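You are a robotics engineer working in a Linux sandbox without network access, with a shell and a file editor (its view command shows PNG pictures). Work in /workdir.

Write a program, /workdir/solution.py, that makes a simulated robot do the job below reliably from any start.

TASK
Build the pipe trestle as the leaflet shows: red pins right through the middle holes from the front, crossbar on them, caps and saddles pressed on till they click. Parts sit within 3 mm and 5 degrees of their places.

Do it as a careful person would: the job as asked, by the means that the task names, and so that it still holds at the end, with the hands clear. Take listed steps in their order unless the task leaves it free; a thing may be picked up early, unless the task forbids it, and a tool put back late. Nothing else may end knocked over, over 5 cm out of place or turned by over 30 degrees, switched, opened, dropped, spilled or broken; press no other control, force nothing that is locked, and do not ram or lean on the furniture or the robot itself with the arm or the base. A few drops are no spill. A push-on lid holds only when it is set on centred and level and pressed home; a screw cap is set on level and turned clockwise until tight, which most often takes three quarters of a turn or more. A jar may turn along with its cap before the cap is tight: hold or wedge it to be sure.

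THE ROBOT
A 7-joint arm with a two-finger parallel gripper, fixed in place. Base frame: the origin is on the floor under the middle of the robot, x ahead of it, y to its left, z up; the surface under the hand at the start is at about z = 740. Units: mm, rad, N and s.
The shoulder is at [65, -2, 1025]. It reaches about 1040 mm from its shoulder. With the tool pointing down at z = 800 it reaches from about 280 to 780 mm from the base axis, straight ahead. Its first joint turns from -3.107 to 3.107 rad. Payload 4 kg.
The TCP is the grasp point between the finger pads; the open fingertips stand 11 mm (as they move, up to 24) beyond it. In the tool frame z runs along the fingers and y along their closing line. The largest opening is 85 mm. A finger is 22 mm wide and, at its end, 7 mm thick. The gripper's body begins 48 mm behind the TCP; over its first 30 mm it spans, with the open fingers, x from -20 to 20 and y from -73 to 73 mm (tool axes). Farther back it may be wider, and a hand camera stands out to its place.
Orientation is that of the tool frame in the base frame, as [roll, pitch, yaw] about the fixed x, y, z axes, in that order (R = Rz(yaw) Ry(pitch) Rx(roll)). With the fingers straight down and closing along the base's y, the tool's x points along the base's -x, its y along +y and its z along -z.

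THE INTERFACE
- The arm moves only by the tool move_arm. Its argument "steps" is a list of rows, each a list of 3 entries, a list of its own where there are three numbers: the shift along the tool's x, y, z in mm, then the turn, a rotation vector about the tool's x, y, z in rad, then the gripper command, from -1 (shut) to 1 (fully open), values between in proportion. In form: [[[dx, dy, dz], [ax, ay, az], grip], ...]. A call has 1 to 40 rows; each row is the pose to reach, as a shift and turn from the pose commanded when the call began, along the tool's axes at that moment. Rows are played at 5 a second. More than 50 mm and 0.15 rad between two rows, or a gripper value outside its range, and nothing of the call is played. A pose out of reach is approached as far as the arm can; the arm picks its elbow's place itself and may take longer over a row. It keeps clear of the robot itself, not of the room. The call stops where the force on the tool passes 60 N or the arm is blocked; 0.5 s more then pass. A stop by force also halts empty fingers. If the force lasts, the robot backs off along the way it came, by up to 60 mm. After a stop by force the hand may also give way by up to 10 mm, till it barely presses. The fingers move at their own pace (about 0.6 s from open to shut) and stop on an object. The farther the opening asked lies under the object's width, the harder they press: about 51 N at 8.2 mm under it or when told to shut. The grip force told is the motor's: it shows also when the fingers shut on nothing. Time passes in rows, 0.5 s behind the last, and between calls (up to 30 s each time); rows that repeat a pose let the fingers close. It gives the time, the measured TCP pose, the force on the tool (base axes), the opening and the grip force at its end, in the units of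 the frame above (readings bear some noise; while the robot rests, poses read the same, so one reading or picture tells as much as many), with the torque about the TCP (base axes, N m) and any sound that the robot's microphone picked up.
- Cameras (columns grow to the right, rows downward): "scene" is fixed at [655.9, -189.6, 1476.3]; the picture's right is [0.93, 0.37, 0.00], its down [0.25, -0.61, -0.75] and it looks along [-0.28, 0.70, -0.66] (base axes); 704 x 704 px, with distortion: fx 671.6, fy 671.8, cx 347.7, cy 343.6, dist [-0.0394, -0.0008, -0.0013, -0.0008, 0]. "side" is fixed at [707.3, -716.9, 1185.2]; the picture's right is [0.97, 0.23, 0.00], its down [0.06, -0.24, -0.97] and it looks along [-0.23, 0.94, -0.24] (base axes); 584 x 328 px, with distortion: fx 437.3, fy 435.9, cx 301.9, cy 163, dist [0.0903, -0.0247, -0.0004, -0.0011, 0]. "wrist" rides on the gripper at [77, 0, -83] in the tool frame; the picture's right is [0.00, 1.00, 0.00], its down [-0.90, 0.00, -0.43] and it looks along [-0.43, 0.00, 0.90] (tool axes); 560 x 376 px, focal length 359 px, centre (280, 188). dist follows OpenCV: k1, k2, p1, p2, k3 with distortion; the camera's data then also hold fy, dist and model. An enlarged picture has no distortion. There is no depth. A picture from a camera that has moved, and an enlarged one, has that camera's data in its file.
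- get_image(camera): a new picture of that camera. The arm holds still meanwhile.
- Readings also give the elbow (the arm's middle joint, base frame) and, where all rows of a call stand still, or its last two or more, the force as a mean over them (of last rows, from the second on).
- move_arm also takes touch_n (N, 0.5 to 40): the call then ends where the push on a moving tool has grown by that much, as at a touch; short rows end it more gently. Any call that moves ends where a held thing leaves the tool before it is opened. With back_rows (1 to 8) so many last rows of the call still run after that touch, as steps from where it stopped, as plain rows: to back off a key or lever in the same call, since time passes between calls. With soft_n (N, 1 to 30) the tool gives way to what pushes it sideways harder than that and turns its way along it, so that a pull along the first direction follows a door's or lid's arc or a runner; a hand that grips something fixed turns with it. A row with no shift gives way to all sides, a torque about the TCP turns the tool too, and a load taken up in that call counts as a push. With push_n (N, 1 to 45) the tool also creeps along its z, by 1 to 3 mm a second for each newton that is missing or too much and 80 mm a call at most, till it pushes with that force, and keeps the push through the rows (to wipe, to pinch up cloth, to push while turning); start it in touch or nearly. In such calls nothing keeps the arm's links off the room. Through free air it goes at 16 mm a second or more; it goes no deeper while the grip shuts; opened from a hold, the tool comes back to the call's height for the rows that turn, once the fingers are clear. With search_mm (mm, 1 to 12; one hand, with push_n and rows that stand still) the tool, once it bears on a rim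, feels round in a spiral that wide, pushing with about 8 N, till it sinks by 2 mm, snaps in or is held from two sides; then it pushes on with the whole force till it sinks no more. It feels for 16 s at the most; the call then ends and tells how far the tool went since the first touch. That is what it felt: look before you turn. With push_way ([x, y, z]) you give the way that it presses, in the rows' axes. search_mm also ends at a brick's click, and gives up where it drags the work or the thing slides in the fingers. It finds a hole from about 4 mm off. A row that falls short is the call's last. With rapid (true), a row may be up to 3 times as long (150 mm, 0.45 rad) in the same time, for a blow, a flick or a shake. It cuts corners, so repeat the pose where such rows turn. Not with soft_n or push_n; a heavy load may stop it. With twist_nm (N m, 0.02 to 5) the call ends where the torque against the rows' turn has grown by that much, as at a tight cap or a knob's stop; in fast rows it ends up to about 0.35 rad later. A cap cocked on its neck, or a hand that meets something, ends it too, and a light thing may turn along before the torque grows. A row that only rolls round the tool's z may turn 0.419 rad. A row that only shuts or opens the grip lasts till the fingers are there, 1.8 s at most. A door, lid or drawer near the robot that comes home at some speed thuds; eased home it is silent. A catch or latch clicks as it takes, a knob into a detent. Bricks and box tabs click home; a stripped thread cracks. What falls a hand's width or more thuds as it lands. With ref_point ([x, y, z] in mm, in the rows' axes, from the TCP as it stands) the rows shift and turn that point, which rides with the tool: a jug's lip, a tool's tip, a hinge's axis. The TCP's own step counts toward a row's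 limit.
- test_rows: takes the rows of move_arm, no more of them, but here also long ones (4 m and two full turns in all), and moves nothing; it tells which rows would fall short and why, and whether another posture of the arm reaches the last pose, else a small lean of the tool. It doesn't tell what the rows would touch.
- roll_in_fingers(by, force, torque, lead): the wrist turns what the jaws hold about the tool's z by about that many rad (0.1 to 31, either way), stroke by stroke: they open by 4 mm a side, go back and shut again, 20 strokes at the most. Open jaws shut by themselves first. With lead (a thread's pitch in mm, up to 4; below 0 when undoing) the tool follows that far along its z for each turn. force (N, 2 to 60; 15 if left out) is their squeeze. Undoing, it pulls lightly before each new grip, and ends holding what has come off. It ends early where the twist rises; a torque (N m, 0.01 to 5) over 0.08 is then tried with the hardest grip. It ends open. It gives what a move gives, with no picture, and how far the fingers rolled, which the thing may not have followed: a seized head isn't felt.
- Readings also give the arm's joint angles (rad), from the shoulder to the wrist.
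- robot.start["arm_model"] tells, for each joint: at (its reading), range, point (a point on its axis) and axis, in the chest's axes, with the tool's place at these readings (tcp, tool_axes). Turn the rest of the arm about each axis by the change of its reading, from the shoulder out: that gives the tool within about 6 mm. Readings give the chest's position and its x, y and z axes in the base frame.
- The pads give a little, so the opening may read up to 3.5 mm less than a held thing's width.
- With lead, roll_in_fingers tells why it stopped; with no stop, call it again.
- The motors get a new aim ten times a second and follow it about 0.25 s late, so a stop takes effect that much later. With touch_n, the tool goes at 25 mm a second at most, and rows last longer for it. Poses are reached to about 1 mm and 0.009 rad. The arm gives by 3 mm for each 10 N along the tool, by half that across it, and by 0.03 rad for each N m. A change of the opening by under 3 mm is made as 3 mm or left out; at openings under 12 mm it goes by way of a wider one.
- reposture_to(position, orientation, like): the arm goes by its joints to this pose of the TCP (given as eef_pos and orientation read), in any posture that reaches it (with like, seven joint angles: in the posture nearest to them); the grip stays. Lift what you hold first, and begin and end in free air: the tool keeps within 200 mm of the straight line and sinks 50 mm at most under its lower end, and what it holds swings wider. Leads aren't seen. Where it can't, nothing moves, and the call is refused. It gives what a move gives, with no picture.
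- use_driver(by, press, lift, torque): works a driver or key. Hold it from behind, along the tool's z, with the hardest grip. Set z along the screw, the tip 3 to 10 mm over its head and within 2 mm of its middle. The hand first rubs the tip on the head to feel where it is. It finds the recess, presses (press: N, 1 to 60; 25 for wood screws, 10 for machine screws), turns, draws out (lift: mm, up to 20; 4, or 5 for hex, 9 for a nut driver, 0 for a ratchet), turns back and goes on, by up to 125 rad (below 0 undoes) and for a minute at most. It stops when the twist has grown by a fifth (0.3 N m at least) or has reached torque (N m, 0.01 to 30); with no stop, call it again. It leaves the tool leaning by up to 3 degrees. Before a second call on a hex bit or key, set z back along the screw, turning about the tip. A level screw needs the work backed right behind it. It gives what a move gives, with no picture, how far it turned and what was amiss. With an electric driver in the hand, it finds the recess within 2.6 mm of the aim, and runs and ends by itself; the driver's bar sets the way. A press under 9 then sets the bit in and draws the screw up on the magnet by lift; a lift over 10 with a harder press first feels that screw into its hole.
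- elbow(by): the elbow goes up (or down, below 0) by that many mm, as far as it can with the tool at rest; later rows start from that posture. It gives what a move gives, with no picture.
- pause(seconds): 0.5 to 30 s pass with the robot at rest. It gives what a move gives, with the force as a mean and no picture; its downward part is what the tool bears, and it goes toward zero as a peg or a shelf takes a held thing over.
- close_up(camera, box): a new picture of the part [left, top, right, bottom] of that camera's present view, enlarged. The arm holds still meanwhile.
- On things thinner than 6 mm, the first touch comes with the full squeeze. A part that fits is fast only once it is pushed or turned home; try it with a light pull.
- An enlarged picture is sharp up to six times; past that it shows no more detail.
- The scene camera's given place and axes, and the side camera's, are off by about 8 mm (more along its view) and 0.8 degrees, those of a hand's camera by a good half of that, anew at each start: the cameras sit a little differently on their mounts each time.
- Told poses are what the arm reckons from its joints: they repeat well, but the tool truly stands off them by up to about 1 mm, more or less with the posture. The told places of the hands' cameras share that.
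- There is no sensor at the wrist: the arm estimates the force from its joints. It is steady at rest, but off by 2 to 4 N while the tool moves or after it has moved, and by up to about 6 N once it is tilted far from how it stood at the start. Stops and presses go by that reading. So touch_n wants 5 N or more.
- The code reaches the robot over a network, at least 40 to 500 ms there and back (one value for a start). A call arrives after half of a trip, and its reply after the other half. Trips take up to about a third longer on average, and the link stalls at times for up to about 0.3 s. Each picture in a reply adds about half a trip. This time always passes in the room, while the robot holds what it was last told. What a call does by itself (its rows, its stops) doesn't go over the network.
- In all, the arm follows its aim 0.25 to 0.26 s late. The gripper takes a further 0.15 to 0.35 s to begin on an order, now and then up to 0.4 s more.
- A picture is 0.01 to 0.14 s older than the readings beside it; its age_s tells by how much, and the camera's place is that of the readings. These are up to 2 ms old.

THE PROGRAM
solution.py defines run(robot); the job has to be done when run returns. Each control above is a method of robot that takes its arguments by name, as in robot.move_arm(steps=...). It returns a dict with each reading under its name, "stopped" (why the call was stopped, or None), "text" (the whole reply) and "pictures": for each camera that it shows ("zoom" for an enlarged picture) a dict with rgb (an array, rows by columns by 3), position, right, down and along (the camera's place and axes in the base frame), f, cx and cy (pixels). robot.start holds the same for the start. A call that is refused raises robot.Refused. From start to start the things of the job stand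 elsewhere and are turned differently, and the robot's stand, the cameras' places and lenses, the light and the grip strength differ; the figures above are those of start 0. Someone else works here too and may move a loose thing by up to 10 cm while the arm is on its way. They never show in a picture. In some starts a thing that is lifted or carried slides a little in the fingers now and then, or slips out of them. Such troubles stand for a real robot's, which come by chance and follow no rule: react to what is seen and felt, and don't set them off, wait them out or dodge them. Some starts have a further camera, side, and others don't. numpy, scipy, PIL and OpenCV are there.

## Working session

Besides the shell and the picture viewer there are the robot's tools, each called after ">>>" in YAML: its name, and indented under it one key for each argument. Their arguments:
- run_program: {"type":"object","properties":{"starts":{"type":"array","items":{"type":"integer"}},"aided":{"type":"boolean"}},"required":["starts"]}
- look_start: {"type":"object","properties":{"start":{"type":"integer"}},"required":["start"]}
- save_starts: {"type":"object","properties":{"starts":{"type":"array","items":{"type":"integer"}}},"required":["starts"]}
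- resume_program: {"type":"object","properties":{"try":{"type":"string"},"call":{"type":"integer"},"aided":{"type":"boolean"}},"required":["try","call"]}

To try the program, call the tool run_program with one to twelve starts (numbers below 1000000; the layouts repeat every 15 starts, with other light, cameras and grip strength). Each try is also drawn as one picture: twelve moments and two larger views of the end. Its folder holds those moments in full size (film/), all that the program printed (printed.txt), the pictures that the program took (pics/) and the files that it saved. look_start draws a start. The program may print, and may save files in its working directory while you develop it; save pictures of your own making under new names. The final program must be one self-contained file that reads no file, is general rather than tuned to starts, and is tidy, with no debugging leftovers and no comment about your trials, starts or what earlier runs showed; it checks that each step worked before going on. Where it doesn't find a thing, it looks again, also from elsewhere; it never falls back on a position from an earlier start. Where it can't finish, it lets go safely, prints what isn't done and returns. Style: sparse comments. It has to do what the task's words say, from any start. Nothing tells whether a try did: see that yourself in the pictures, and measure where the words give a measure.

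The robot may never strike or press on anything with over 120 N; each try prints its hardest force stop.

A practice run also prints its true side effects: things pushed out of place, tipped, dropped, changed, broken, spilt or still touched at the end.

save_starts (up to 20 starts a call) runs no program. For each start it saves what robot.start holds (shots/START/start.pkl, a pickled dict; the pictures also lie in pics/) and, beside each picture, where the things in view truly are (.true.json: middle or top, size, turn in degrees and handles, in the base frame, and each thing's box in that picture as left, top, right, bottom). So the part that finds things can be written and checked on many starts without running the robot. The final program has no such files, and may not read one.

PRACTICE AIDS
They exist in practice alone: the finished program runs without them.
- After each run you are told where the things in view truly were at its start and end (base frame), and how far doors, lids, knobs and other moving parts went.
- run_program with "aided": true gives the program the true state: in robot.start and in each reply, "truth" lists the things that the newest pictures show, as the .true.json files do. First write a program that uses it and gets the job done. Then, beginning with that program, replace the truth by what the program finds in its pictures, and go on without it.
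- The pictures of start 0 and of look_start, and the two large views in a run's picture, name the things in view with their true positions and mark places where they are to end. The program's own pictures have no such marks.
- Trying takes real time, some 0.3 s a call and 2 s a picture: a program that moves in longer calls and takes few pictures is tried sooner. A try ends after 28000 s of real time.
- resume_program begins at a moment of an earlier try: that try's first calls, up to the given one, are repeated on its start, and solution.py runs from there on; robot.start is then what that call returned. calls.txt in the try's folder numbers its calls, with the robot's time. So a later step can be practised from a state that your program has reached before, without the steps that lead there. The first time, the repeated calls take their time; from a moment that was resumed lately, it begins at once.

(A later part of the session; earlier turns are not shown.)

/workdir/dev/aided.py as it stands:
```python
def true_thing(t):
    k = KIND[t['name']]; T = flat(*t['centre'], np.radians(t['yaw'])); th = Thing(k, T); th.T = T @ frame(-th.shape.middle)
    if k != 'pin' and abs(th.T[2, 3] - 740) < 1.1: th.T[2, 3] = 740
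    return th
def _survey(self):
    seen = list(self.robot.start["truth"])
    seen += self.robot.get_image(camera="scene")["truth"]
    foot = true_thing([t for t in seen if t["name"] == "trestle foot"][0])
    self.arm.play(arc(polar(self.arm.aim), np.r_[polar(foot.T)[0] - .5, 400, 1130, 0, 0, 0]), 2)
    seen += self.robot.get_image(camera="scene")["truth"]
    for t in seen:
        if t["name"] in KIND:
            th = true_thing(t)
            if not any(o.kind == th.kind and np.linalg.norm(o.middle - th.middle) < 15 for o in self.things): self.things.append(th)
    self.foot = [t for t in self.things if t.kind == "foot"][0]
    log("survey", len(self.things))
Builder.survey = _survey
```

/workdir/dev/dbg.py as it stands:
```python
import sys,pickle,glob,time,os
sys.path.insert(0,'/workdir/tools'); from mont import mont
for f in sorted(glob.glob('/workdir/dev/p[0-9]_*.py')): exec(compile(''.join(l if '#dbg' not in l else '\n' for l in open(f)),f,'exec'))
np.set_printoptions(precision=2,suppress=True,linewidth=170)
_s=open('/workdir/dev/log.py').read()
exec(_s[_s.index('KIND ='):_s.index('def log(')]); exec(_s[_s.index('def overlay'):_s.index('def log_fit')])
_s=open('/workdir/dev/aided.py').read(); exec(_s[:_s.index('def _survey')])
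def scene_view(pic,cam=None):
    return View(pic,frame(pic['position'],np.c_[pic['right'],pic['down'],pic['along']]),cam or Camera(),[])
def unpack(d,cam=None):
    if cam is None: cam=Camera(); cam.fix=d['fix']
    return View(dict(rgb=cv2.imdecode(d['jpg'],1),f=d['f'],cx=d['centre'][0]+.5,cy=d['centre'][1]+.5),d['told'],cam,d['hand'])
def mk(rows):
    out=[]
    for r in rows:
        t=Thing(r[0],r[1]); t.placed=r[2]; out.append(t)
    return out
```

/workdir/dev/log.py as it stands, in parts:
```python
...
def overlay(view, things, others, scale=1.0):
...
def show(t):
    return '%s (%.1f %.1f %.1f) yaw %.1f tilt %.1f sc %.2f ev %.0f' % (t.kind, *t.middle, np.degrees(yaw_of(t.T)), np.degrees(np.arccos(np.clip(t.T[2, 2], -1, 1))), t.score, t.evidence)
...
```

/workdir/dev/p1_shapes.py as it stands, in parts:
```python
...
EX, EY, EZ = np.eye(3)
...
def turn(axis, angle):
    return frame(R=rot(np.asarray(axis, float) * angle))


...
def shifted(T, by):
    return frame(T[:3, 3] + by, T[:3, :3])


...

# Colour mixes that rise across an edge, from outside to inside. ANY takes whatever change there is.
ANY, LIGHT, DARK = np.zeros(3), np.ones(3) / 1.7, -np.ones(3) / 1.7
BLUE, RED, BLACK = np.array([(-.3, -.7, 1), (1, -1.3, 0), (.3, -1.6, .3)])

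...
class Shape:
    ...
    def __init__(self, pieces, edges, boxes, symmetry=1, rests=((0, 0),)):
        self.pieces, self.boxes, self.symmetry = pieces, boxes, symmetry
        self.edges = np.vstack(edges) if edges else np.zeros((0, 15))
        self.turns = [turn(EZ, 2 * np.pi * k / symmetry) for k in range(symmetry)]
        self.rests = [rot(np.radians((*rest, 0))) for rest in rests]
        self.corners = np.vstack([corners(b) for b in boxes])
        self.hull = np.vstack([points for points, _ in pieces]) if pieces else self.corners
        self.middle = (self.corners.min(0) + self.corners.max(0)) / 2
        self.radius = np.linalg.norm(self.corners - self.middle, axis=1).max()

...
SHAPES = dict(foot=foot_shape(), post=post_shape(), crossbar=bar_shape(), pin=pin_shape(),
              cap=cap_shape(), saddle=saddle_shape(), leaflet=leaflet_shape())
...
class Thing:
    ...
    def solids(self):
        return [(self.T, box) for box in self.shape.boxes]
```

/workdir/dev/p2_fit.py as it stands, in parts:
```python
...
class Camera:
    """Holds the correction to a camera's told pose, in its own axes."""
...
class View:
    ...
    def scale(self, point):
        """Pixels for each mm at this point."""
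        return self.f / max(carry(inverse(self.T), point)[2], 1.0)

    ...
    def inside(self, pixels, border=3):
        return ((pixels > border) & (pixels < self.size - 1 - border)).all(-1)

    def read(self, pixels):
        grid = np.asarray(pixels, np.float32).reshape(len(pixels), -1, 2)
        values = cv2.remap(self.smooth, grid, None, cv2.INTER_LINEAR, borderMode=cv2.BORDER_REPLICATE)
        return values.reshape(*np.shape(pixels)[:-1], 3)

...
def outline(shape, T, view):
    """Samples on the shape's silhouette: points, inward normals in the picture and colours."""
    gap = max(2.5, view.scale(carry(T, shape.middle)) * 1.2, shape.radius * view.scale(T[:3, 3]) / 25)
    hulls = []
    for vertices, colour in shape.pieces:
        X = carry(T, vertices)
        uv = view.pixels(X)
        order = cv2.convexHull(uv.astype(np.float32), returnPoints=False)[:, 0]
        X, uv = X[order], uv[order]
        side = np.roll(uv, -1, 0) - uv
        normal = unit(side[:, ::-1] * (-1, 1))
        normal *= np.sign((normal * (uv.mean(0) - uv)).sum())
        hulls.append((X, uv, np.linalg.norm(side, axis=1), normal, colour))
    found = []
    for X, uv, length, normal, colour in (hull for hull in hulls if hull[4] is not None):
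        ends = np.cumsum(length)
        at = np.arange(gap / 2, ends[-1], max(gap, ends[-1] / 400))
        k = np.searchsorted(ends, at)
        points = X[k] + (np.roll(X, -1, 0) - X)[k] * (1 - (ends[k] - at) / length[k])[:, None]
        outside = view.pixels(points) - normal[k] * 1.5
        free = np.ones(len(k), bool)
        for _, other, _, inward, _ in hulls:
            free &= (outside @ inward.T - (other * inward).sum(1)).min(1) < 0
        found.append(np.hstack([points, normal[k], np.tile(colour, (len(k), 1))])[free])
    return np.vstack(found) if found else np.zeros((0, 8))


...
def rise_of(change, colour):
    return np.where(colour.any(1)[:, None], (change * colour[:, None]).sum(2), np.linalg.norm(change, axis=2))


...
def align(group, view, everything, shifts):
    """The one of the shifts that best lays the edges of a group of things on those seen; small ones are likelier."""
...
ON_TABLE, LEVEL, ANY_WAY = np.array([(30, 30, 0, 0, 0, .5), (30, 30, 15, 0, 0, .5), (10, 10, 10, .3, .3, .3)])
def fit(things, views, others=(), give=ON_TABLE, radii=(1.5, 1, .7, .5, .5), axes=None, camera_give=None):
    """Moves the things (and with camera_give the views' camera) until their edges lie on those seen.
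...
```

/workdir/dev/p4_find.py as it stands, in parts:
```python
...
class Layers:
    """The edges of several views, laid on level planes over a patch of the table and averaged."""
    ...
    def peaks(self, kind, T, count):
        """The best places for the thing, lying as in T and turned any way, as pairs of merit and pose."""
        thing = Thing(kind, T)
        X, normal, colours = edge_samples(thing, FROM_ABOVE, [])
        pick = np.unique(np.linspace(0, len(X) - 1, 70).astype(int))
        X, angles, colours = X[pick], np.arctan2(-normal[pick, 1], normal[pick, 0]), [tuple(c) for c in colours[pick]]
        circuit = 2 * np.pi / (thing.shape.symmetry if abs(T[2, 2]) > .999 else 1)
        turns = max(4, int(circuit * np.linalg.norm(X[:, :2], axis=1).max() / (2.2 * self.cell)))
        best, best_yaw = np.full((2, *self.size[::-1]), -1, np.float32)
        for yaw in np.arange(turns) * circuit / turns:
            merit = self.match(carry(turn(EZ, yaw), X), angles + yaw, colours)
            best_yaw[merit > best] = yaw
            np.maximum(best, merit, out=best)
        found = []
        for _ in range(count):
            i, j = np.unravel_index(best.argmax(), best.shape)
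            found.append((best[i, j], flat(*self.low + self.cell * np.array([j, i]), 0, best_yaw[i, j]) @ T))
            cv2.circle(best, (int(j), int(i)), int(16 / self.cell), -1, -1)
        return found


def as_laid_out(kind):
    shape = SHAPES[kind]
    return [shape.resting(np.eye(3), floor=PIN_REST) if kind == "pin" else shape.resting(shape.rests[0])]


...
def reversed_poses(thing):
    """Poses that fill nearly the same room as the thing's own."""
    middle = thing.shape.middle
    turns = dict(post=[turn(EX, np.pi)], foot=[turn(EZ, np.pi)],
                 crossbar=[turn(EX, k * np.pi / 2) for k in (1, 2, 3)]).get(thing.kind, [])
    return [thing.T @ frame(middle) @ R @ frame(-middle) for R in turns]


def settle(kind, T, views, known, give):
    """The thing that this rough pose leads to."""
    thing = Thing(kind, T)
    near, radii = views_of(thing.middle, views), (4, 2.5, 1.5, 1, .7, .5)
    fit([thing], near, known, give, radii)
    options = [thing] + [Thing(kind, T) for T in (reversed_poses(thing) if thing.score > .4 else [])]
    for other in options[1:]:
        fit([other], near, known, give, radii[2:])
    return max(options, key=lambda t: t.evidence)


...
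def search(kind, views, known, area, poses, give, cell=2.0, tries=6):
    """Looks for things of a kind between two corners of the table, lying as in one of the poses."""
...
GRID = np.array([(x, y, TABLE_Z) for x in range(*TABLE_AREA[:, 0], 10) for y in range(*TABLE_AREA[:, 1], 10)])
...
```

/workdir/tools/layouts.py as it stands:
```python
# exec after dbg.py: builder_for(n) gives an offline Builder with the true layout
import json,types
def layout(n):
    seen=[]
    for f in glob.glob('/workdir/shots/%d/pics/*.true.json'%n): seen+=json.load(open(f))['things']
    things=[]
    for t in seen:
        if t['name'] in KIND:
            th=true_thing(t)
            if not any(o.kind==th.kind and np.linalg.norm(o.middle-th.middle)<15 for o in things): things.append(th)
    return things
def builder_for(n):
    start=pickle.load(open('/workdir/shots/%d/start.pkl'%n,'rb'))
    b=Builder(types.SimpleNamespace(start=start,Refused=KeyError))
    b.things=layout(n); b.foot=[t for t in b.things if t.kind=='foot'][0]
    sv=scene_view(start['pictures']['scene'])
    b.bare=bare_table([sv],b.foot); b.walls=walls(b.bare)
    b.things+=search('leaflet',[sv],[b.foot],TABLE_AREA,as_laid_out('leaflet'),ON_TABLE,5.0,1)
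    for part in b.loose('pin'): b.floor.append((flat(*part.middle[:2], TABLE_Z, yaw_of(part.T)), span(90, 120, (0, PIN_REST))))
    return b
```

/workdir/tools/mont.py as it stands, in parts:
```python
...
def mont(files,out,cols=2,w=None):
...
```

View /tmp/m.png

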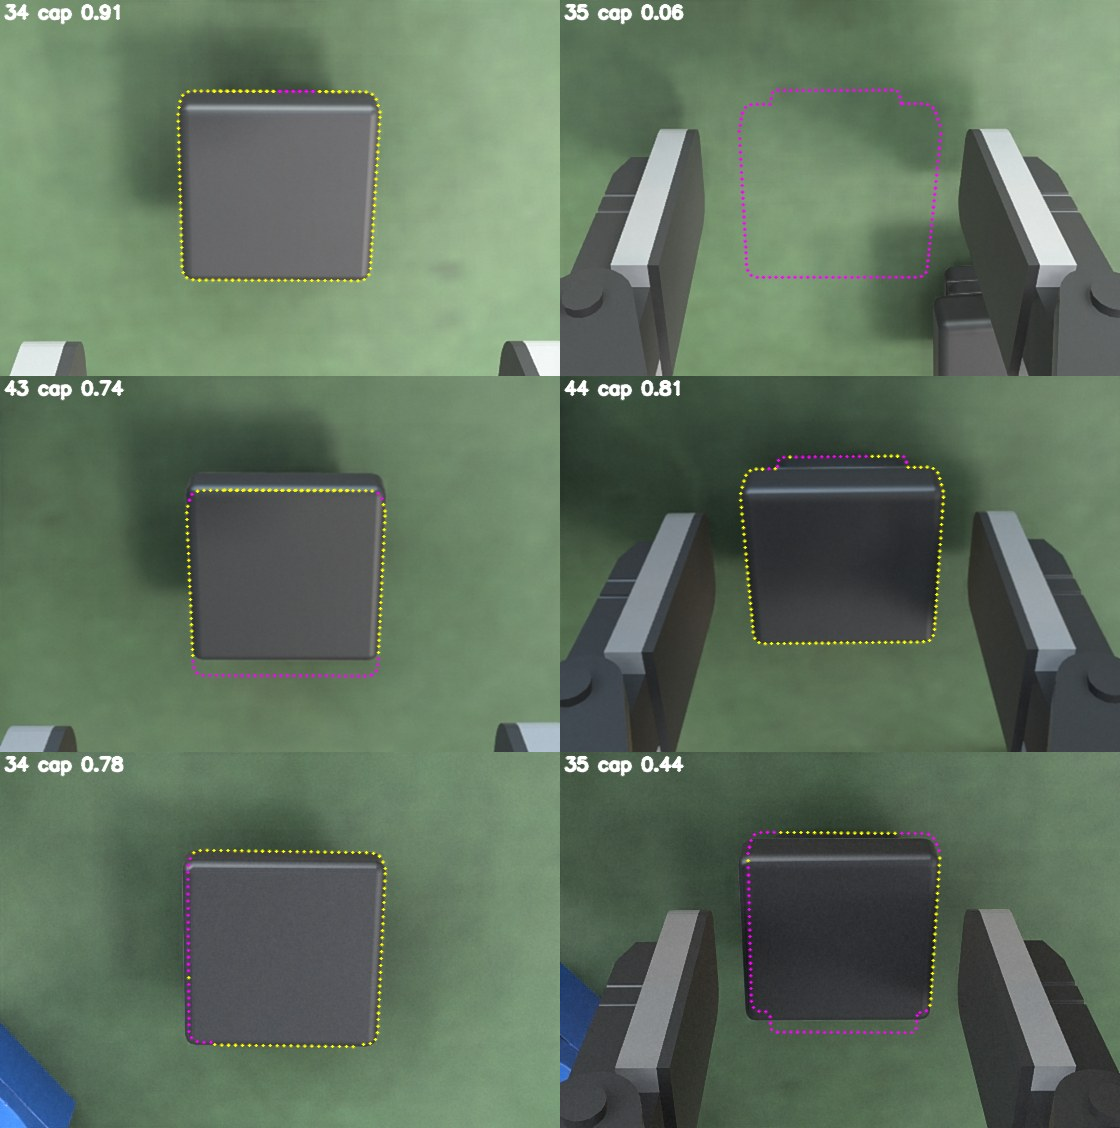

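```bash
cd /workdir && cat > /tmp/t7.py <<'P'
exec(open('/workdir/dev/dbg.py').read())
d=pickle.load(open('/workdir/runs/014_start15/al043.pkl','rb')); v=unpack(d['view']); th=mk(d['things']); p=[t for t,r in zip(th,d['things']) if r[3]][0]
print(show(p)); s=align([p],v,th,d['shifts']); print(s, v.scale(p.middle))
ims=[overlay(v,[p],th)]
p.T=shifted(p.T,s); ims.append(overlay(v,[p],th))
fit([p],[v],[t for t in th if t is not p]); print(show(p))
print(v.rgb[85:125:2,280].round()); print(v.rgb[275:292:2,280].round())
mont(ims,'/tmp/m.png',2)
# table colours over the layouts
for n in range(15):
    st=pickle.load(open('/workdir/shots/%d/start.pkl'%n,'rb')); print(n,np.median(st['pictures']['wrist']['rgb'][:200].reshape(-1,3),axis=0),np.median(st['pictures']['scene']['rgb'][400:,300:].reshape(-1,3),axis=0))
P
python3 /tmp/t7.py
```

```text
cap (672.6 313.2 750.5) yaw 27.4 tilt 0.0 sc 0.00 ev 0
[-3. -2.  0.] 5.439513399194532
cap (669.7 311.4 750.5) yaw 26.4 tilt 0.0 sc 0.74 ev 39
[[ 50.  64.  53.]
 [ 50.  65.  53.]
 [ 48.  64.  52.]
 [ 46.  60.  49.]
 [ 48.  61.  51.]
 [ 48.  60.  51.]
 [ 64.  71.  70.]
 [ 66.  70.  72.]
 [ 65.  70.  72.]
 [ 67.  72.  73.]
 [ 69.  74.  76.]
 [ 69.  75.  79.]
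 [ 83.  96. 105.]
 [117. 133. 146.]
 [121. 136. 148.]
 [ 79.  86.  92.]
 [ 78.  82.  84.]
 [ 78.  80.  83.]
 [ 79.  81.  82.]
 [ 78.  79.  80.]]
[[ 81.  83.  84.]
 [ 81.  83.  84.]
 [ 80.  81.  82.]
 [ 69.  71.  71.]
 [ 72.  78.  70.]
 [ 93. 108.  87.]
 [ 89. 106.  80.]
 [ 87. 105.  79.]
 [ 91. 109.  83.]]
0 [ 92. 116. 100.] [114. 145. 120.]
1 [ 90. 121. 102.] [ 86. 121. 102.]
2 [ 99. 127. 110.] [101. 134. 111.]
3 [114. 141. 113.] [77. 99. 78.]
4 [73. 88. 66.] [ 82. 100.  75.]
5 [112. 134. 110.] [100. 128. 105.]
6 [ 90. 111.  88.] [ 84. 101.  76.]
7 [ 86. 111.  89.] [ 81. 105.  79.]
8 [112. 144. 115.] [ 82. 105.  80.]
9 [108. 130. 100.] [ 99. 126.  99.]
10 [ 94. 118.  93.] [100. 134. 113.]
11 [105. 131. 103.] [114. 148. 127.]
12 [ 91. 112.  88.] [ 76. 102.  85.]
13 [ 97. 119. 105.] [105. 132. 105.]
14 [ 94. 118.  96.] [ 97. 119. 100.]
```

View /tmp/m.png

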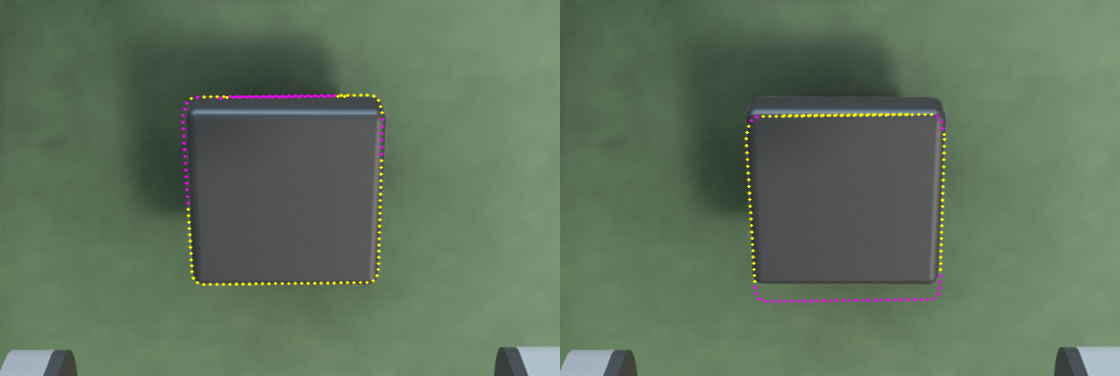

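```bash
cd /workdir && cat > tools/evalscan.py <<'P'
"""evalscan.py kind glob : re-run the first-pass search on saved scans"""
exec(open('/workdir/dev/dbg.py').read()); exec(open('/workdir/tools/layouts.py').read())
import re
from multiprocessing import Pool
kind=sys.argv[1]
def one(f):
    n=int(re.search(r'start(\d+)',f)[1])%15; true=[t for t in layout(n) if t.kind==kind]
    d=pickle.load(open(f,'rb')); cam=Camera(); cam.fix=d['fix']; views=[unpack(v,cam) for v in d['views']]; th=mk(d['things'])
    known=[t for t in th if t.kind!=kind]; k=GRID[d['bare'],:2]
    masks=[s for other in known for s in other.solids()[other.kind=="foot":]]
    layers=Layers(views,masks,k.min(0),k.max(0),2.0,1.2*SHAPES[kind].radius+10)
    out=[]
    for m,T in layers.peaks(kind,as_laid_out(kind)[0],6):
        t=settle(kind,T,views,known,ON_TABLE); e=min(np.linalg.norm(t.middle-o.middle) for o in true)
        out.append('%.2f/%.2f%s'%(m,t.score,('*%.1f%s'%(e,'' if t.T[2,2]>.9 else 'FLIP')) if e<8 else ''))
    return f[14:-10]+' '+' '.join(out)
for r in Pool(4).map(one,sorted(glob.glob(sys.argv[2]))): print(r)
P
nproc; python3 tools/evalscan.py cap '/workdir/runs/01[2-4]*/scan1.pkl'
python3 - <<'P'
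def sub(f,a,b):
    s=open(f).read(); assert s.count(a)==1,(f,a,s.count(a)); open(f,'w').write(s.replace(a,b))
f='/workdir/dev/p1_shapes.py'
sub(f,'''# Colour mixes that rise across an edge, from outside to inside. ANY takes whatever change there is.
ANY, LIGHT, DARK = np.zeros(3), np.ones(3) / 1.7, -np.ones(3) / 1.7
BLUE, RED, BLACK = np.array([(-.3, -.7, 1), (1, -1.3, 0), (.3, -1.6, .3)])''','''# Pairs of colour mixes, one of which rises across an edge from outside to inside. ANY takes whatever change there is.
ANY, LIGHT, DARK, BLUE, RED = np.tile([(0, 0, 0), (.59, .59, .59), (-.59, -.59, -.59), (-.3, -.7, 1), (1, -1.3, 0)], 2)
BLACK = np.array([1, -2, 1, -.1, -.1, -.25])''')
sub(f,"np.zeros((0, 15))","np.zeros((0, 18))")
f='/workdir/dev/p2_fit.py'
sub(f,"np.zeros((0, 8))","np.zeros((0, 11))")
sub(f,'''    return np.where(colour.any(1)[:, None], (change * colour[:, None]).sum(2), np.linalg.norm(change, axis=2))''',
'''    mixed = (change @ colour.reshape(-1, 2, 3).transpose(0, 2, 1)).max(2)
    return np.where(colour.any(1)[:, None], mixed, np.linalg.norm(change, axis=2))''')
f='/workdir/dev/p4_find.py'
sub(f,'''        X, angles, colours = X[pick], np.arctan2(-normal[pick, 1], normal[pick, 0]), [tuple(c) for c in colours[pick]]
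''','''        X, angles = X[pick], np.arctan2(-normal[pick, 1], normal[pick, 0])
        colours = [tuple(pair.reshape(2, 3)[k % 2]) for k, pair in enumerate(colours[pick])]
''')
sub(f,'''    turns = dict(post=[turn(EX, np.pi)], foot=[turn(EZ, np.pi)],
                 crossbar=[turn(EX, k * np.pi / 2) for k in (1, 2, 3)]).get(thing.kind, [])''','''    turns = dict(foot=[turn(EZ, np.pi)], crossbar=[turn(EX, k * np.pi / 2) for k in (1, 2, 3)],
                 pin=[], leaflet=[]).get(thing.kind, [turn(EX, np.pi)])''')
sub(f,"fit([other], near, known, give, radii[2:])","fit([other], near, known, give, radii)")
P
python3 tools/evalscan.py cap '/workdir/runs/01[2-4]*/scan1.pkl'
```

```text
2
012_start14 0.53/0.91*0.9 0.51/0.76*1.8 0.44/0.31 0.44/0.37 0.41/0.35 0.41/0.37
012_start2 0.57/0.75*0.5 0.49/0.79*0.4 0.43/0.60 0.42/0.41 0.42/0.46 0.40/0.37
012_start4 0.49/0.69*0.2 0.47/0.72*0.3 0.43/0.50 0.41/0.40 0.40/0.48 0.40/0.54
013_start20 0.48/0.83*2.6 0.44/0.87*1.9 0.43/0.63 0.41/0.43 0.40/0.55 0.40/0.40
013_start26 0.57/0.81*0.2 0.48/0.85*0.2 0.40/0.39 0.40/0.26 0.38/0.28 0.38/0.48
014_start14 0.53/0.87*0.6 0.51/0.81*1.8 0.43/0.31 0.42/0.43 0.42/0.35 0.41/0.37
014_start15 0.45/0.79*1.5 0.41/0.60*1.2 0.41/0.41 0.40/0.29 0.39/0.38 0.38/0.25
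014_start16 0.49/0.81*0.8 0.48/0.69*0.9 0.47/0.35 0.45/0.38 0.43/0.46 0.40/0.43
014_start17 0.51/0.73*0.3 0.46/0.87*0.4 0.41/0.32 0.41/0.38 0.41/0.43 0.41/0.34
014_start19 0.43/0.78*1.4 0.42/0.39 0.41/0.44 0.41/0.84*1.3 0.40/0.35 0.39/0.33
014_start29 0.53/0.81*2.0 0.52/0.87*0.8 0.45/0.28 0.42/0.38 0.42/0.49 0.40/0.36
012_start14 0.42/0.95*0.8 0.40/0.92*0.2 0.29/0.28 0.28/0.44 0.28/0.23 0.27/0.39
012_start2 0.42/0.84*0.5 0.41/0.88*0.1 0.28/0.35 0.28/0.44 0.28/0.41 0.27/0.27
012_start4 0.36/0.91*0.2 0.35/0.84*0.4 0.29/0.33 0.28/0.38 0.28/0.31 0.25/0.28
013_start20 0.35/0.86*2.2 0.32/0.84*1.7 0.29/0.34 0.29/0.50 0.26/0.41 0.26/0.24
013_start26 0.39/0.91*0.4 0.37/0.81*0.6 0.27/0.33 0.27/0.18 0.26/0.24 0.25/0.28
014_start14 0.42/0.96*0.8 0.40/0.95*0.2 0.30/0.30 0.28/0.39 0.28/0.36 0.27/0.32
014_start15 0.34/0.78*1.2 0.31/0.85*1.2 0.27/0.21 0.26/0.24 0.26/0.32 0.26/0.31
014_start16 0.40/0.89*0.2 0.37/0.93*0.7 0.28/0.36 0.27/0.30 0.27/0.28 0.27/0.64
014_start17 0.37/0.89*0.3 0.37/0.86*0.7 0.28/0.34 0.27/0.33 0.27/0.41 0.26/0.24
014_start19 0.30/0.93*1.1 0.30/0.38 0.30/0.91*1.4 0.27/0.34 0.27/0.29 0.25/0.38
014_start29 0.39/0.99*0.1 0.39/0.97*0.3 0.30/0.30 0.30/0.16 0.27/0.28 0.26/0.22
```

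```bash
cd /workdir && sed -i 's/pair.reshape(2, 3)\[k % 2\]/pair.reshape(2, 3)[k % 3 \/\/ 2]/' dev/p4_find.py && python3 tools/evalscan.py cap '/workdir/runs/01[2-4]*/scan1.pkl'; for k in saddle pin post crossbar; do python3 tools/evalscan.py $k '/workdir/runs/014*/scan1.pkl'; done; awk -F'[][]' '$2>=222 && $2<=237' runs/014_start17/log.txt | cut -c1-200
```

```text
012_start14 0.53/0.95*0.8 0.49/0.92*0.2 0.33/0.28 0.32/0.44 0.30/0.30 0.30/0.31
012_start2 0.51/0.85*0.6 0.48/0.88*0.1 0.34/0.56 0.32/0.40 0.31/0.38 0.30/0.31
012_start4 0.46/0.91*0.2 0.43/0.84*0.4 0.32/0.55 0.32/0.32 0.31/0.38 0.30/0.42
013_start20 0.45/0.87*2.2 0.42/0.84*1.7 0.37/0.55 0.31/0.41 0.31/0.36 0.28/0.23
013_start26 0.50/0.91*0.4 0.49/0.82*0.7 0.30/0.32 0.30/0.24 0.29/0.18 0.27/0.22
014_start14 0.53/0.95*0.8 0.49/0.95*0.2 0.32/0.29 0.32/0.39 0.31/0.33 0.30/0.32
014_start15 0.43/0.78*1.2 0.39/0.85*1.2 0.32/0.49 0.31/0.35 0.30/0.29 0.28/0.31
014_start16 0.48/0.88*0.2 0.46/0.92*0.7 0.35/0.64 0.31/0.35 0.31/0.24 0.30/0.42
014_start17 0.47/0.86*0.7 0.46/0.89*0.3 0.32/0.51 0.32/0.37 0.32/0.41 0.31/0.33
014_start19 0.41/0.93*1.2 0.40/0.90*1.5 0.33/0.36 0.33/0.57 0.32/0.44 0.28/0.24
014_start29 0.50/0.98*0.4 0.49/0.99*0.1 0.34/0.27 0.32/0.30 0.30/0.30 0.29/0.34
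014_start14 0.63/0.92*0.3 0.61/0.87*0.6 0.36/0.38 0.35/0.27 0.34/0.30 0.33/0.27
014_start15 0.75/0.79*1.5 0.64/0.83*1.7 0.37/0.23 0.35/0.23 0.34/0.29 0.34/0.17
014_start16 0.72/0.91*1.0 0.62/0.89*0.3 0.38/0.14 0.37/0.42 0.36/0.17 0.36/0.47
014_start17 0.72/0.84*0.5 0.67/0.90*0.2 0.41/0.31 0.36/0.18 0.35/0.35 0.34/0.37
014_start19 0.69/0.89*0.9 0.69/0.82*0.9 0.39/0.17 0.37/0.37 0.35/0.44 0.34/0.31
014_start29 0.65/0.89*0.6 0.63/0.91*0.7 0.41/0.29 0.37/0.28 0.34/0.28 0.34/0.20
014_start14 0.61/0.76*0.4 0.58/0.80*0.1 0.49/0.33 0.46/0.66 0.46/0.72 0.45/0.38
014_start15 0.69/0.77*1.3 0.67/0.72*0.7 0.52/0.58 0.51/0.58 0.47/0.36 0.45/0.26
014_start16 0.58/0.68*1.4 0.58/0.78*0.7 0.46/0.57 0.43/0.38 0.42/0.69 0.42/0.42
014_start17 0.66/0.76*1.3 0.64/0.75*0.2 0.52/0.68 0.48/0.49 0.46/0.38 0.44/0.39
014_start19 0.69/0.75*0.7 0.68/0.77*0.9 0.50/0.68 0.49/0.70 0.47/0.30 0.47/0.41
014_start29 0.60/0.72*0.7 0.57/0.81*0.9 0.52/0.33 0.47/0.62 0.47/0.53 0.43/0.29
014_start14 0.76/0.89*0.3 0.73/0.84*0.3 0.35/0.34 0.33/0.26 0.30/0.26 0.29/0.26
014_start15 0.72/0.78*0.4 0.59/0.80*0.7 0.32/0.24 0.31/0.19 0.28/0.16 0.28/0.21
014_start16 0.75/0.85*1.0 0.60/0.82*0.5 0.34/0.27 0.30/0.28 0.28/0.17 0.27/0.25
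014_start17 0.69/0.79*0.1 0.66/0.91*0.4 0.37/0.33 0.31/0.20 0.30/0.24 0.29/0.21
014_start19 0.69/0.77*1.0 0.60/0.79*0.4 0.37/0.38 0.33/0.28 0.32/0.28 0.30/0.36
014_start29 0.74/0.83*0.6 0.69/0.85*0.2 0.34/0.23 0.30/0.33 0.29/0.28 0.29/0.27
014_start14 0.78/0.82*0.4 0.34/0.54 0.32/0.52 0.32/0.32 0.32/0.36 0.30/0.53
014_start15 0.77/0.70*1.4 0.36/0.34 0.29/0.28 0.29/0.39 0.29/0.49 0.29/0.23
014_start16 0.81/0.90*0.4 0.34/0.33 0.30/0.48 0.30/0.54 0.29/0.26 0.29/0.43
014_start17 0.77/0.86*0.4 0.35/0.47 0.30/0.36 0.30/0.46 0.29/0.33 0.28/0.49
014_start19 0.77/0.89*0.5 0.34/0.46 0.31/0.35 0.30/0.38 0.30/0.53 0.29/0.47
014_start29 0.78/0.83*0.4 0.33/0.39 0.33/0.44 0.33/0.30 0.32/0.49 0.29/0.35
[222]   mv t=453 8 [588.4 389.1 979.7] err [ 0.2  0.5 -0.1] [-4.  1. -0.] F [ 0. -0. -0.] w 35.30 j3,7 0.04 1.65   
[223] fit#44 post (576.1 401.7 837.0) yaw 133.3 tilt 0.0 sc 0.99 ev 78 
[224]   mv t=455 4 [575.4 403.1 981.8] err [0.4 0.3 0. ] [-4.  1. -3.] F [ 1. -1. -0.] w 35.30 j3,7 0.04 1.62   
[225] fit#45 cap (576.4 401.8 963.2) yaw 43.2 tilt 0.3 sc 0.41 ev -3 
[225] hold sunk cap shift [-0.1  -0.11 -0.72] turn [0. 0. 0.] sc 0.41 ev -3
[225] hold chosen cap shift [-0.1  -0.11 -0.72] turn [0. 0. 0.] sc 0.41 ev -3
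[226]   mv t=457 5 [575.9 402.9 956. ] err [ 0.8 -0.  -0.1] [-4.  1. -3.] F [ 2. -0. -0.] w 35.30 j3,7 0.04 1.61   
[227]   mv t=458 4 [574.5 403.3 956. ] err [ 0.2  0.3 -0.1] [-4.  1. -3.] F [ 1.  0. -1.] w 35.30 j3,7 0.04 1.60   
[228]   mv t=460 9 [574.8 403.6 955.8] err [-0.3  0.7 20.7] [ 1. -4. -4.] F [ 1. -0. -0.] w 35.30 j3,7 0.03 1.60 {'touch_n': 8} stopped in row 4: the force on the tool changed by as much as was asked;
[228] left left cap 16.73 [  0.14  -0.71 -16.73] F [ 0.8 -0.2 -0.3]
[229]   mv t=462 6 [575.  402.  980.4] err [-0.1 -0.9 -0.7] [-0.  5.  4.] F [ 1.  0. -1.] w 34.90 j3,7 0.03 1.62   
[230]   mv t=464 4 [588.  388.  979.5] err [-0.1 -0.9 -0.3] [-0.  5.  4.] F [ 1.  0. -0.] w 34.90 j3,7 0.03 1.65   
[231] fit#46 post (576.2 401.1 837.0) yaw 133.3 tilt 0.0 sc 1.00 ev 79 
[232]   mv t=466 4 [575.4 401.7 980.6] err [ 0.2 -0.6 -0.5] [-0.  5.  5.] F [2. 0. 0.] w 34.90 j3,7 0.02 1.62   
[233] fit#47 cap (576.3 400.5 962.0) yaw 43.6 tilt 0.3 sc 0.44 ev -1 
[233] hold sunk cap shift [-0.09 -0.06 -0.7 ] turn [0. 0. 0.] sc 0.44 ev -1
[233] hold chosen cap shift [-0.09 -0.06 -0.7 ] turn [0. 0. 0.] sc 0.44 ev -1
[234]   mv t=468 5 [575.2 401.5 956. ] err [ 0.  -0.8 -0.1] [-0.  5.  5.] F [ 2.  1. -0.] w 34.90 j3,7 0.02 1.61   
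[235]   mv t=469 4 [575.4 402.7 955.9] err [ 0.1 -0.4 -0.3] [-0.  5.  5.] F [ 2.  0. -1.] w 34.90 j3,7 0.02 1.61   
[236]   mv t=471 9 [574.9 402.6 955.6] err [-0.3  0.3 20.5] [3. 5. 5.] F [ 1. -0.  1.] w 34.90 j3,7 0.02 1.61 {'touch_n': 8} stopped in row 4: the force on the tool changed by as much as was asked; th
[236] left left cap 16.50 [  0.42  -0.37 -16.5 ] F [ 0.9 -0.3  0.9]
[237]   mv t=473 6 [575.5 402.5 981.1] err [0.3 0.2 0. ] [-3. -1. -3.] F [ 1. -0. -3.] w 34.90 j3,7 0.02 1.61   
```

```bash
cd /workdir && awk -F'[][]' '$2>=207 && $2<=222' runs/014_start17/log.txt | cut -c1-200; python3 - <<'P'
exec(open('/workdir/dev/dbg.py').read())
mont(['runs/014_start17/fit%03d.jpg'%k for k in (42,43,45,47)],'/tmp/m.png',2,560)
P
```

```text
[207]   mv t=420 22 [507.1 474.1 888. ] err [-0.3 -0.4 -0.6] [3. 4. 2.] F [ 2.  0. -4.] w 29.90 j3,7 -0.10 1.51 {'touch_n': 8}  
[208]   mv t=422 6 [507.2 474.2 879.5] err [-0.2 -0.3  5.7] [ -1. -10.  -0.] F [ 0.  0. -2.] w 29.90 j3,7 -0.10 1.50 {'touch_n': 8} stopped in row 6: the force on the tool changed by as much as was as
[208] left crossbar 1.71 [-0.07  0.31 -1.71] F [ 0.   0.2 -2.1]
[209]   mv t=424 3 [507.2 474.2 879.5] err [0. 0. 0.] [0. 0. 0.] F [ 0.  1. -0.] w 41.80 j3,7 -0.10 1.50   
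[210]   mv t=426 5 [507.8 473.  924.4] err [-0.2  0.1 -0.1] [0. 0. 0.] F [ 0. -1. -0.] w 41.80 j3,7 -0.10 1.50   
[211]   mv t=430 19 [ 475.   439.2 1011.6] err [ 0.8 -0.1  0.1] [-0.  4. -2.] F [-0.  0. -1.] w 41.80 j3,7 0.24 0.11   
[212] fit#41 crossbar (507.5 474.2 867.9) yaw 133.3 tilt 0.1 sc 0.71 ev 82 
[212] !! misfit crossbar short -1.57 aside 0.25 askew 0.10 score 0.71 clicked False
[212] plan left cap cost 43.09 rests 0 direct True w 34 [ 0.   0.  16.5] lean 16.30 side 0.99
[213]   mv t=436 22 [684.5 184.7 838.5] err [ 0.   0.4 -0.6] [ 0.  2. -0.] F [1. 1. 0.] w 50.40 j3,7 0.13 0.72   
[214] fit#42 cap (692.6 208.4 753.3) yaw -54.3 tilt 22.8 sc 0.73 ev 31 
[215]   mv t=438 2 [686.1 189.6 819.6] err [ 0.7 -0.  -0.3] [2. 4. 2.] F [ 2. -1.  1.] w 50.40 j3,7 0.13 0.69   
[216]   mv t=440 4 [689.9 203.2 771.8] err [-0.2  0.4 -0.1] [3. 2. 2.] F [ 1. -1.  0.] w 50.40 j3,7 0.14 0.71 {'touch_n': 10}  
[217]   mv t=442 4 [689.7 203.2 771.5] err [-0.4  0.4 -0.4] [3. 2. 2.] F [ 1. -1.  0.] w 50.40 j3,7 0.14 0.71   
[218] fit#43 cap (691.7 207.6 753.3) yaw -56.1 tilt 22.8 sc 0.58 ev 15 
[219]   mv t=444 3 [689.7 203.2 771.7] err [-0.4  0.4 -0.2] [1. 1. 2.] F [ 1. -1.  1.] w 35.30 j3,7 0.14 0.71   
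[220]   mv t=446 4 [690.  202.3 801.4] err [-0.1 -0.5 -0.5] [3. 2. 2.] F [ 0. -1. -0.] w 35.30 j3,7 0.15 0.69   
[221]   mv t=451 22 [613.6 354.3 979. ] err [ 0.4 -0.1 -0.8] [-1.  3. -6.] F [ 1.  0. -1.] w 35.30 j3,7 0.07 1.40   
[222]   mv t=453 8 [588.4 389.1 979.7] err [ 0.2  0.5 -0.1] [-4.  1. -0.] F [ 0. -0. -0.] w 35.30 j3,7 0.04 1.65   
```

View /tmp/m.png

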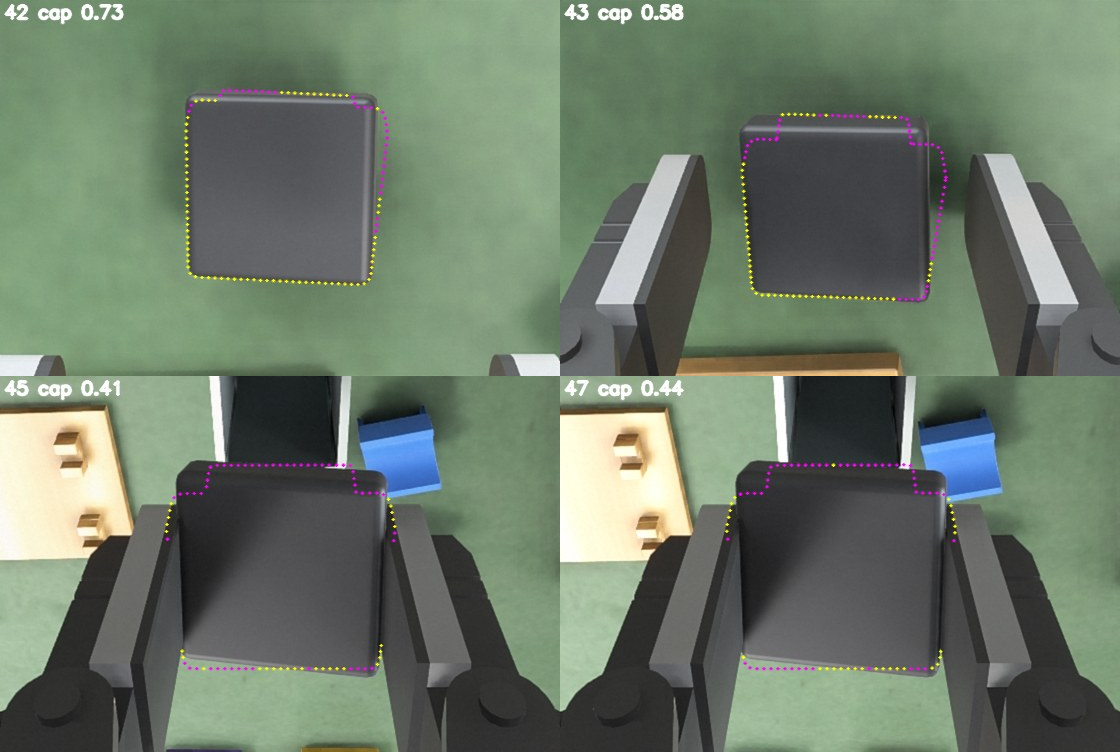

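```bash
cd /workdir; grep -n "cap\|trouble\|views" runs/014_start17/log.txt | awk -F'[][]' '$2<=212' | cut -c1-230 | head -40; echo; awk -F'[][]' '$2>=112 && $2<=156' runs/014_start14/log.txt | grep -v "thing\|no grip" | cut -c1-220 | awk '!/ mv / || /left the|w 1[0-9]\./'
```

```text
14:[27] views 10
26:[44] views 7
32:[44] search cap 0.51/0.73/54 0.46/0.45/0 0.41/0.32/-13 0.41/0.43/-1 0.41/0.35/-10 0.40/0.29/-39 best cap (711.3 122.8 750.5) yaw 80.6 tilt 0.0 sc 0.73 ev 55
33:[44] search cap 0.50/0.43/-2 0.48/0.32/-28 0.47/0.44/0 0.46/0.49/8 0.46/0.49/6 0.45/0.39/-10 0.43/0.41/-3 0.42/0.50/4 0.41/0.28/-21 0.41/0.49/3 0.41/0.28/-14 0.41/0.34/-10 best cap (688.0 210.9 752.1) yaw 31.5 tilt 14.3 sc 0.49
34:[44] search cap 0.52/0.57/21 0.52/0.55/18 0.50/0.60/24 0.50/0.58/22 0.50/0.57/20 0.49/0.56/20 0.49/0.42/-5 0.48/0.41/-10 0.48/0.42/-4 0.48/0.38/-6 0.48/0.45/0 0.47/0.60/24 0.47/0.34/-22 0.47/0.33/-28 0.47/0.42/-2 0.46/0.44/-2 b
45:[44] thing cap (711.3 122.8 750.5) yaw 80.6 tilt 0.0 sc 0.73 ev 55
46:[44] thing cap (692.9 208.9 753.3) yaw -49.7 tilt 22.8 sc 0.60 ev 25
165:[124] !! trouble right pin the pin is not where it was
170:[134] views 4
173:[134] fit#24 cap (710.9 123.2 750.5) yaw 80.3 tilt 0.0 sc 0.69 ev 67 
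174:[134] fit#25 cap (692.2 208.9 753.3) yaw -51.4 tilt 22.8 sc 0.48 ev 10 
184:[134] thing cap (710.9 123.2 750.5) yaw 80.3 tilt 0.0 sc 0.69 ev 67
185:[134] thing cap (692.2 208.9 753.3) yaw -51.4 tilt 22.8 sc 0.48 ev 10
245:[177] !! trouble crossbar the crossbar could not be gripped
251:[187] views 4
260:[187] thing cap (710.9 123.2 750.5) yaw 80.3 tilt 0.0 sc 0.69 ev 67
261:[187] thing cap (692.2 208.9 753.3) yaw -51.4 tilt 22.8 sc 0.48 ev 10
298:[212] plan left cap cost 43.09 rests 0 direct True w 34 [ 0.   0.  16.5] lean 16.30 side 0.99

[117] fit#21 pin (369.2 -341.7 755.0) yaw -84.3 tilt 0.0 sc 0.95 ev 49 
[118]   mv t=241 3 [ 338.2 -345.7  773.3] err [-0.1 -0.6  0.5] [ 1. -2.  3.] F [1. 1. 1.] w 17.60 j3,7 -0.38 0.61   
[119]   mv t=242 4 [ 338.  -345.1  803.2] err [-0.3 -0.   0.4] [ 1. -2.  3.] F [ 0.  1. -1.] w 17.60 j3,7 -0.41 0.64   
[120]   mv t=247 22 [ 501.4 -109.9  977.2] err [-1.8  1.   0.3] [-4. -3.  5.] F [ 0. -1.  0.] w 17.60 j3,7 -0.99 1.63   
[121]   mv t=251 15 [513.8  92.9 977.5] err [-3.   0.5  0.6] [-1. -2.  7.] F [ 2. -2.  0.] w 17.60 j3,7 -1.24 2.24   
[122]   mv t=253 4 [517.4  92.2 977. ] err [ 0.6 -0.2  0.1] [-1. -2. -2.] F [2. 0. 0.] w 17.60 j3,7 -1.23 2.23   
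[123] fit#22 post (492.2 94.9 837.0) yaw 84.1 tilt 0.0 sc 0.99 ev 67 
[125] !! trouble right pin the pin slipped out of the fingers
[136] views 4
[136] fit#23 crossbar (352.6 207.6 758.0) yaw 76.3 tilt 0.0 sc 0.75 ev 186 
[136] fit#24 saddle (589.7 -266.0 755.5) yaw 64.6 tilt 0.0 sc 0.76 ev 32 
[136] search pin 0.64/0.39/-14 0.51/0.47/5 0.41/0.38/-16 0.39/0.34/-25 0.38/0.25/-48 0.37/0.35/-21 best pin (528.1 71.9 755.0) yaw 88.4 tilt 0.0 sc 0.47 ev 5
[136] search pin 0.66/0.79/80 0.63/0.51/15 0.50/0.72/50 0.43/0.49/9 0.42/0.27/-40 0.42/0.34/-24 0.41/0.35/-16 0.39/0.44/-2 0.39/0.29/-30 0.38/0.28/-43 0.37/0.29/-46 0.37/0.24/-29 best pin (583.4 70.8 749.5) yaw -92.7 til
[136] plan right pin cost 104.60 rests 0 direct True w 18 [ 0. -4.  0.] lean 7.57 side 0.99
[140] fit#25 pin (583.4 71.0 749.5) yaw -92.5 tilt 0.5 sc 0.85 ev 39 
[144] fit#26 pin (583.4 71.1 749.5) yaw -92.4 tilt 0.5 sc 0.83 ev 37 
[145]   mv t=309 3 [554.6  71.9 768.5] err [-0.4 -0.2 -0. ] [ 2. -3. -3.] F [2. 0. 0.] w 17.60 j3,7 0.04 -0.11   
[146] !! trouble right pin the pin slipped out of the fingers
[156] views 4
[156] fit#27 saddle (589.3 -265.0 755.5) yaw 64.4 tilt 0.0 sc 0.79 ev 41 
[156] search pin 0.64/0.40/-14 0.49/0.32/-34 0.40/0.00/0 0.39/0.25/-58 0.36/0.25/-51 0.34/0.28/-45 best pin (717.6 -73.4 755.0) yaw -24.0 tilt 0.0 sc 0.00 ev 0
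[156] search pin 0.67/0.83/97 0.62/0.42/-7 0.51/0.64/45 0.44/0.59/34 0.43/0.00/0 0.42/0.00/0 0.40/0.43/-5 0.40/0.31/-38 0.39/0.30/-42 0.38/0.31/-19 0.37/0.00/0 0.37/0.22/-70 best pin (604.8 70.4 749.2) yaw -93.1 tilt 6.8
[156] plan right pin cost inf rests 12 direct True w 18 [ 0. -4.  0.] lean 173.25 side -1.00
[156] plan right pin cost inf rests 12 direct True w 18 [ 0. -4.  0.] lean 173.25 side -1.00
[156] plan right pin cost inf rests 12 direct True w 18 [ 0. -4.  0.] lean 173.25 side -1.00
[156] plan right pin cost inf rests 12 direct True w 18 [ 0. -4.  0.] lean 173.25 side -1.00
[156] plan right pin cost inf rests 12 direct True w 18 [ 0. -4.  0.] lean 173.25 side -1.00
[156] plan right pin cost inf rests 12 direct True w 18 [ 0. -4.  0.] lean 173.25 side -1.00
[156] plan right pin cost inf rests 12 direct True w 18 [ 0. -4.  0.] lean 173.25 side -1.00
[156] plan right pin cost inf rests 12 direct True w 18 [ 0. -4.  0.] lean 173.25 side -1.00
[156] plan right pin cost inf rests 12 direct True w 18 [ 0. -4.  0.] lean 173.25 side -1.00
[156] plan right pin cost inf rests 12 direct True w 18 [ 0. -4.  0.] lean 173.25 side -1.00
```

```bash
cd /workdir && grep -n "^\[12[3-6]\]\|^\[14[0-6]\]" runs/014_start14/log.txt | cut -c1-330; python3 - <<'P'
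exec(open('/workdir/dev/dbg.py').read())
mont(['runs/014_start14/fit%03d.jpg'%k for k in (25,26)]+[cv2.imread('runs/014_start14/views3.jpg')[:376,560*k:560*k+560] for k in (0,2)],'/tmp/m.png',2,560)
P
```

```text
162:[123] fit#22 post (492.2 94.9 837.0) yaw 84.1 tilt 0.0 sc 0.99 ev 67 
163:[125]   mv t=258 11 [593.6  84.8 865.8] err [0.8 0.2 0.5] [-0.  0. -2.] F [1. 1. 0.] w 0.00 j3,7 -0.32 2.69  stopped in row 9: the held thing left the tool; the commanded pose is now the measured one heard: thud | stopped in row 9: the held thing left the tool; the commanded pose is now the measured one
164:[125] !! trouble right pin the pin slipped out of the fingers
165:[126]   mv t=263 22 [ 574.5   72.4 1027.7] err [-0.7  0.3  0.3] [ 3.  2. -0.] F [2. 1. 1.] w 0.00 j3,7 0.03 1.16   
190:[140] fit#25 pin (583.4 71.0 749.5) yaw -92.5 tilt 0.5 sc 0.85 ev 39 
191:[141]   mv t=302 2 [561.4  71.9 817.7] err [-0.1  0.5 -0.4] [ 2. -3. -3.] F [ 1. -1.  0.] w 34.00 j3,7 0.04 -0.12   
192:[142]   mv t=305 4 [554.6  72.2 768.1] err [-0.4  0.1 -0.4] [ 2. -3. -3.] F [ 2. -0.  0.] w 34.00 j3,7 0.04 -0.11 {'touch_n': 10}  
193:[143]   mv t=307 4 [554.6  72.  768.5] err [-0.4 -0.1 -0. ] [ 2. -3. -3.] F [2. 0. 0.] w 34.00 j3,7 0.04 -0.11   
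194:[144] fit#26 pin (583.4 71.1 749.5) yaw -92.4 tilt 0.5 sc 0.83 ev 37 
195:[145]   mv t=309 3 [554.6  71.9 768.5] err [-0.4 -0.2 -0. ] [ 2. -3. -3.] F [2. 0. 0.] w 17.60 j3,7 0.04 -0.11   
196:[146]   mv t=311 4 [558.8  71.7 798.4] err [-0.1 -0.   0.1] [ 2. -4. -2.] F [-0.  1. -1.] w 0.00 j3,7 0.04 -0.12  stopped in row 4: the held thing left the tool; the commanded pose is now the measured one stopped in row 4: the held thing left the tool; the commanded pose is now the measured one
197:[146] !! trouble right pin the pin slipped out of the fingers
```

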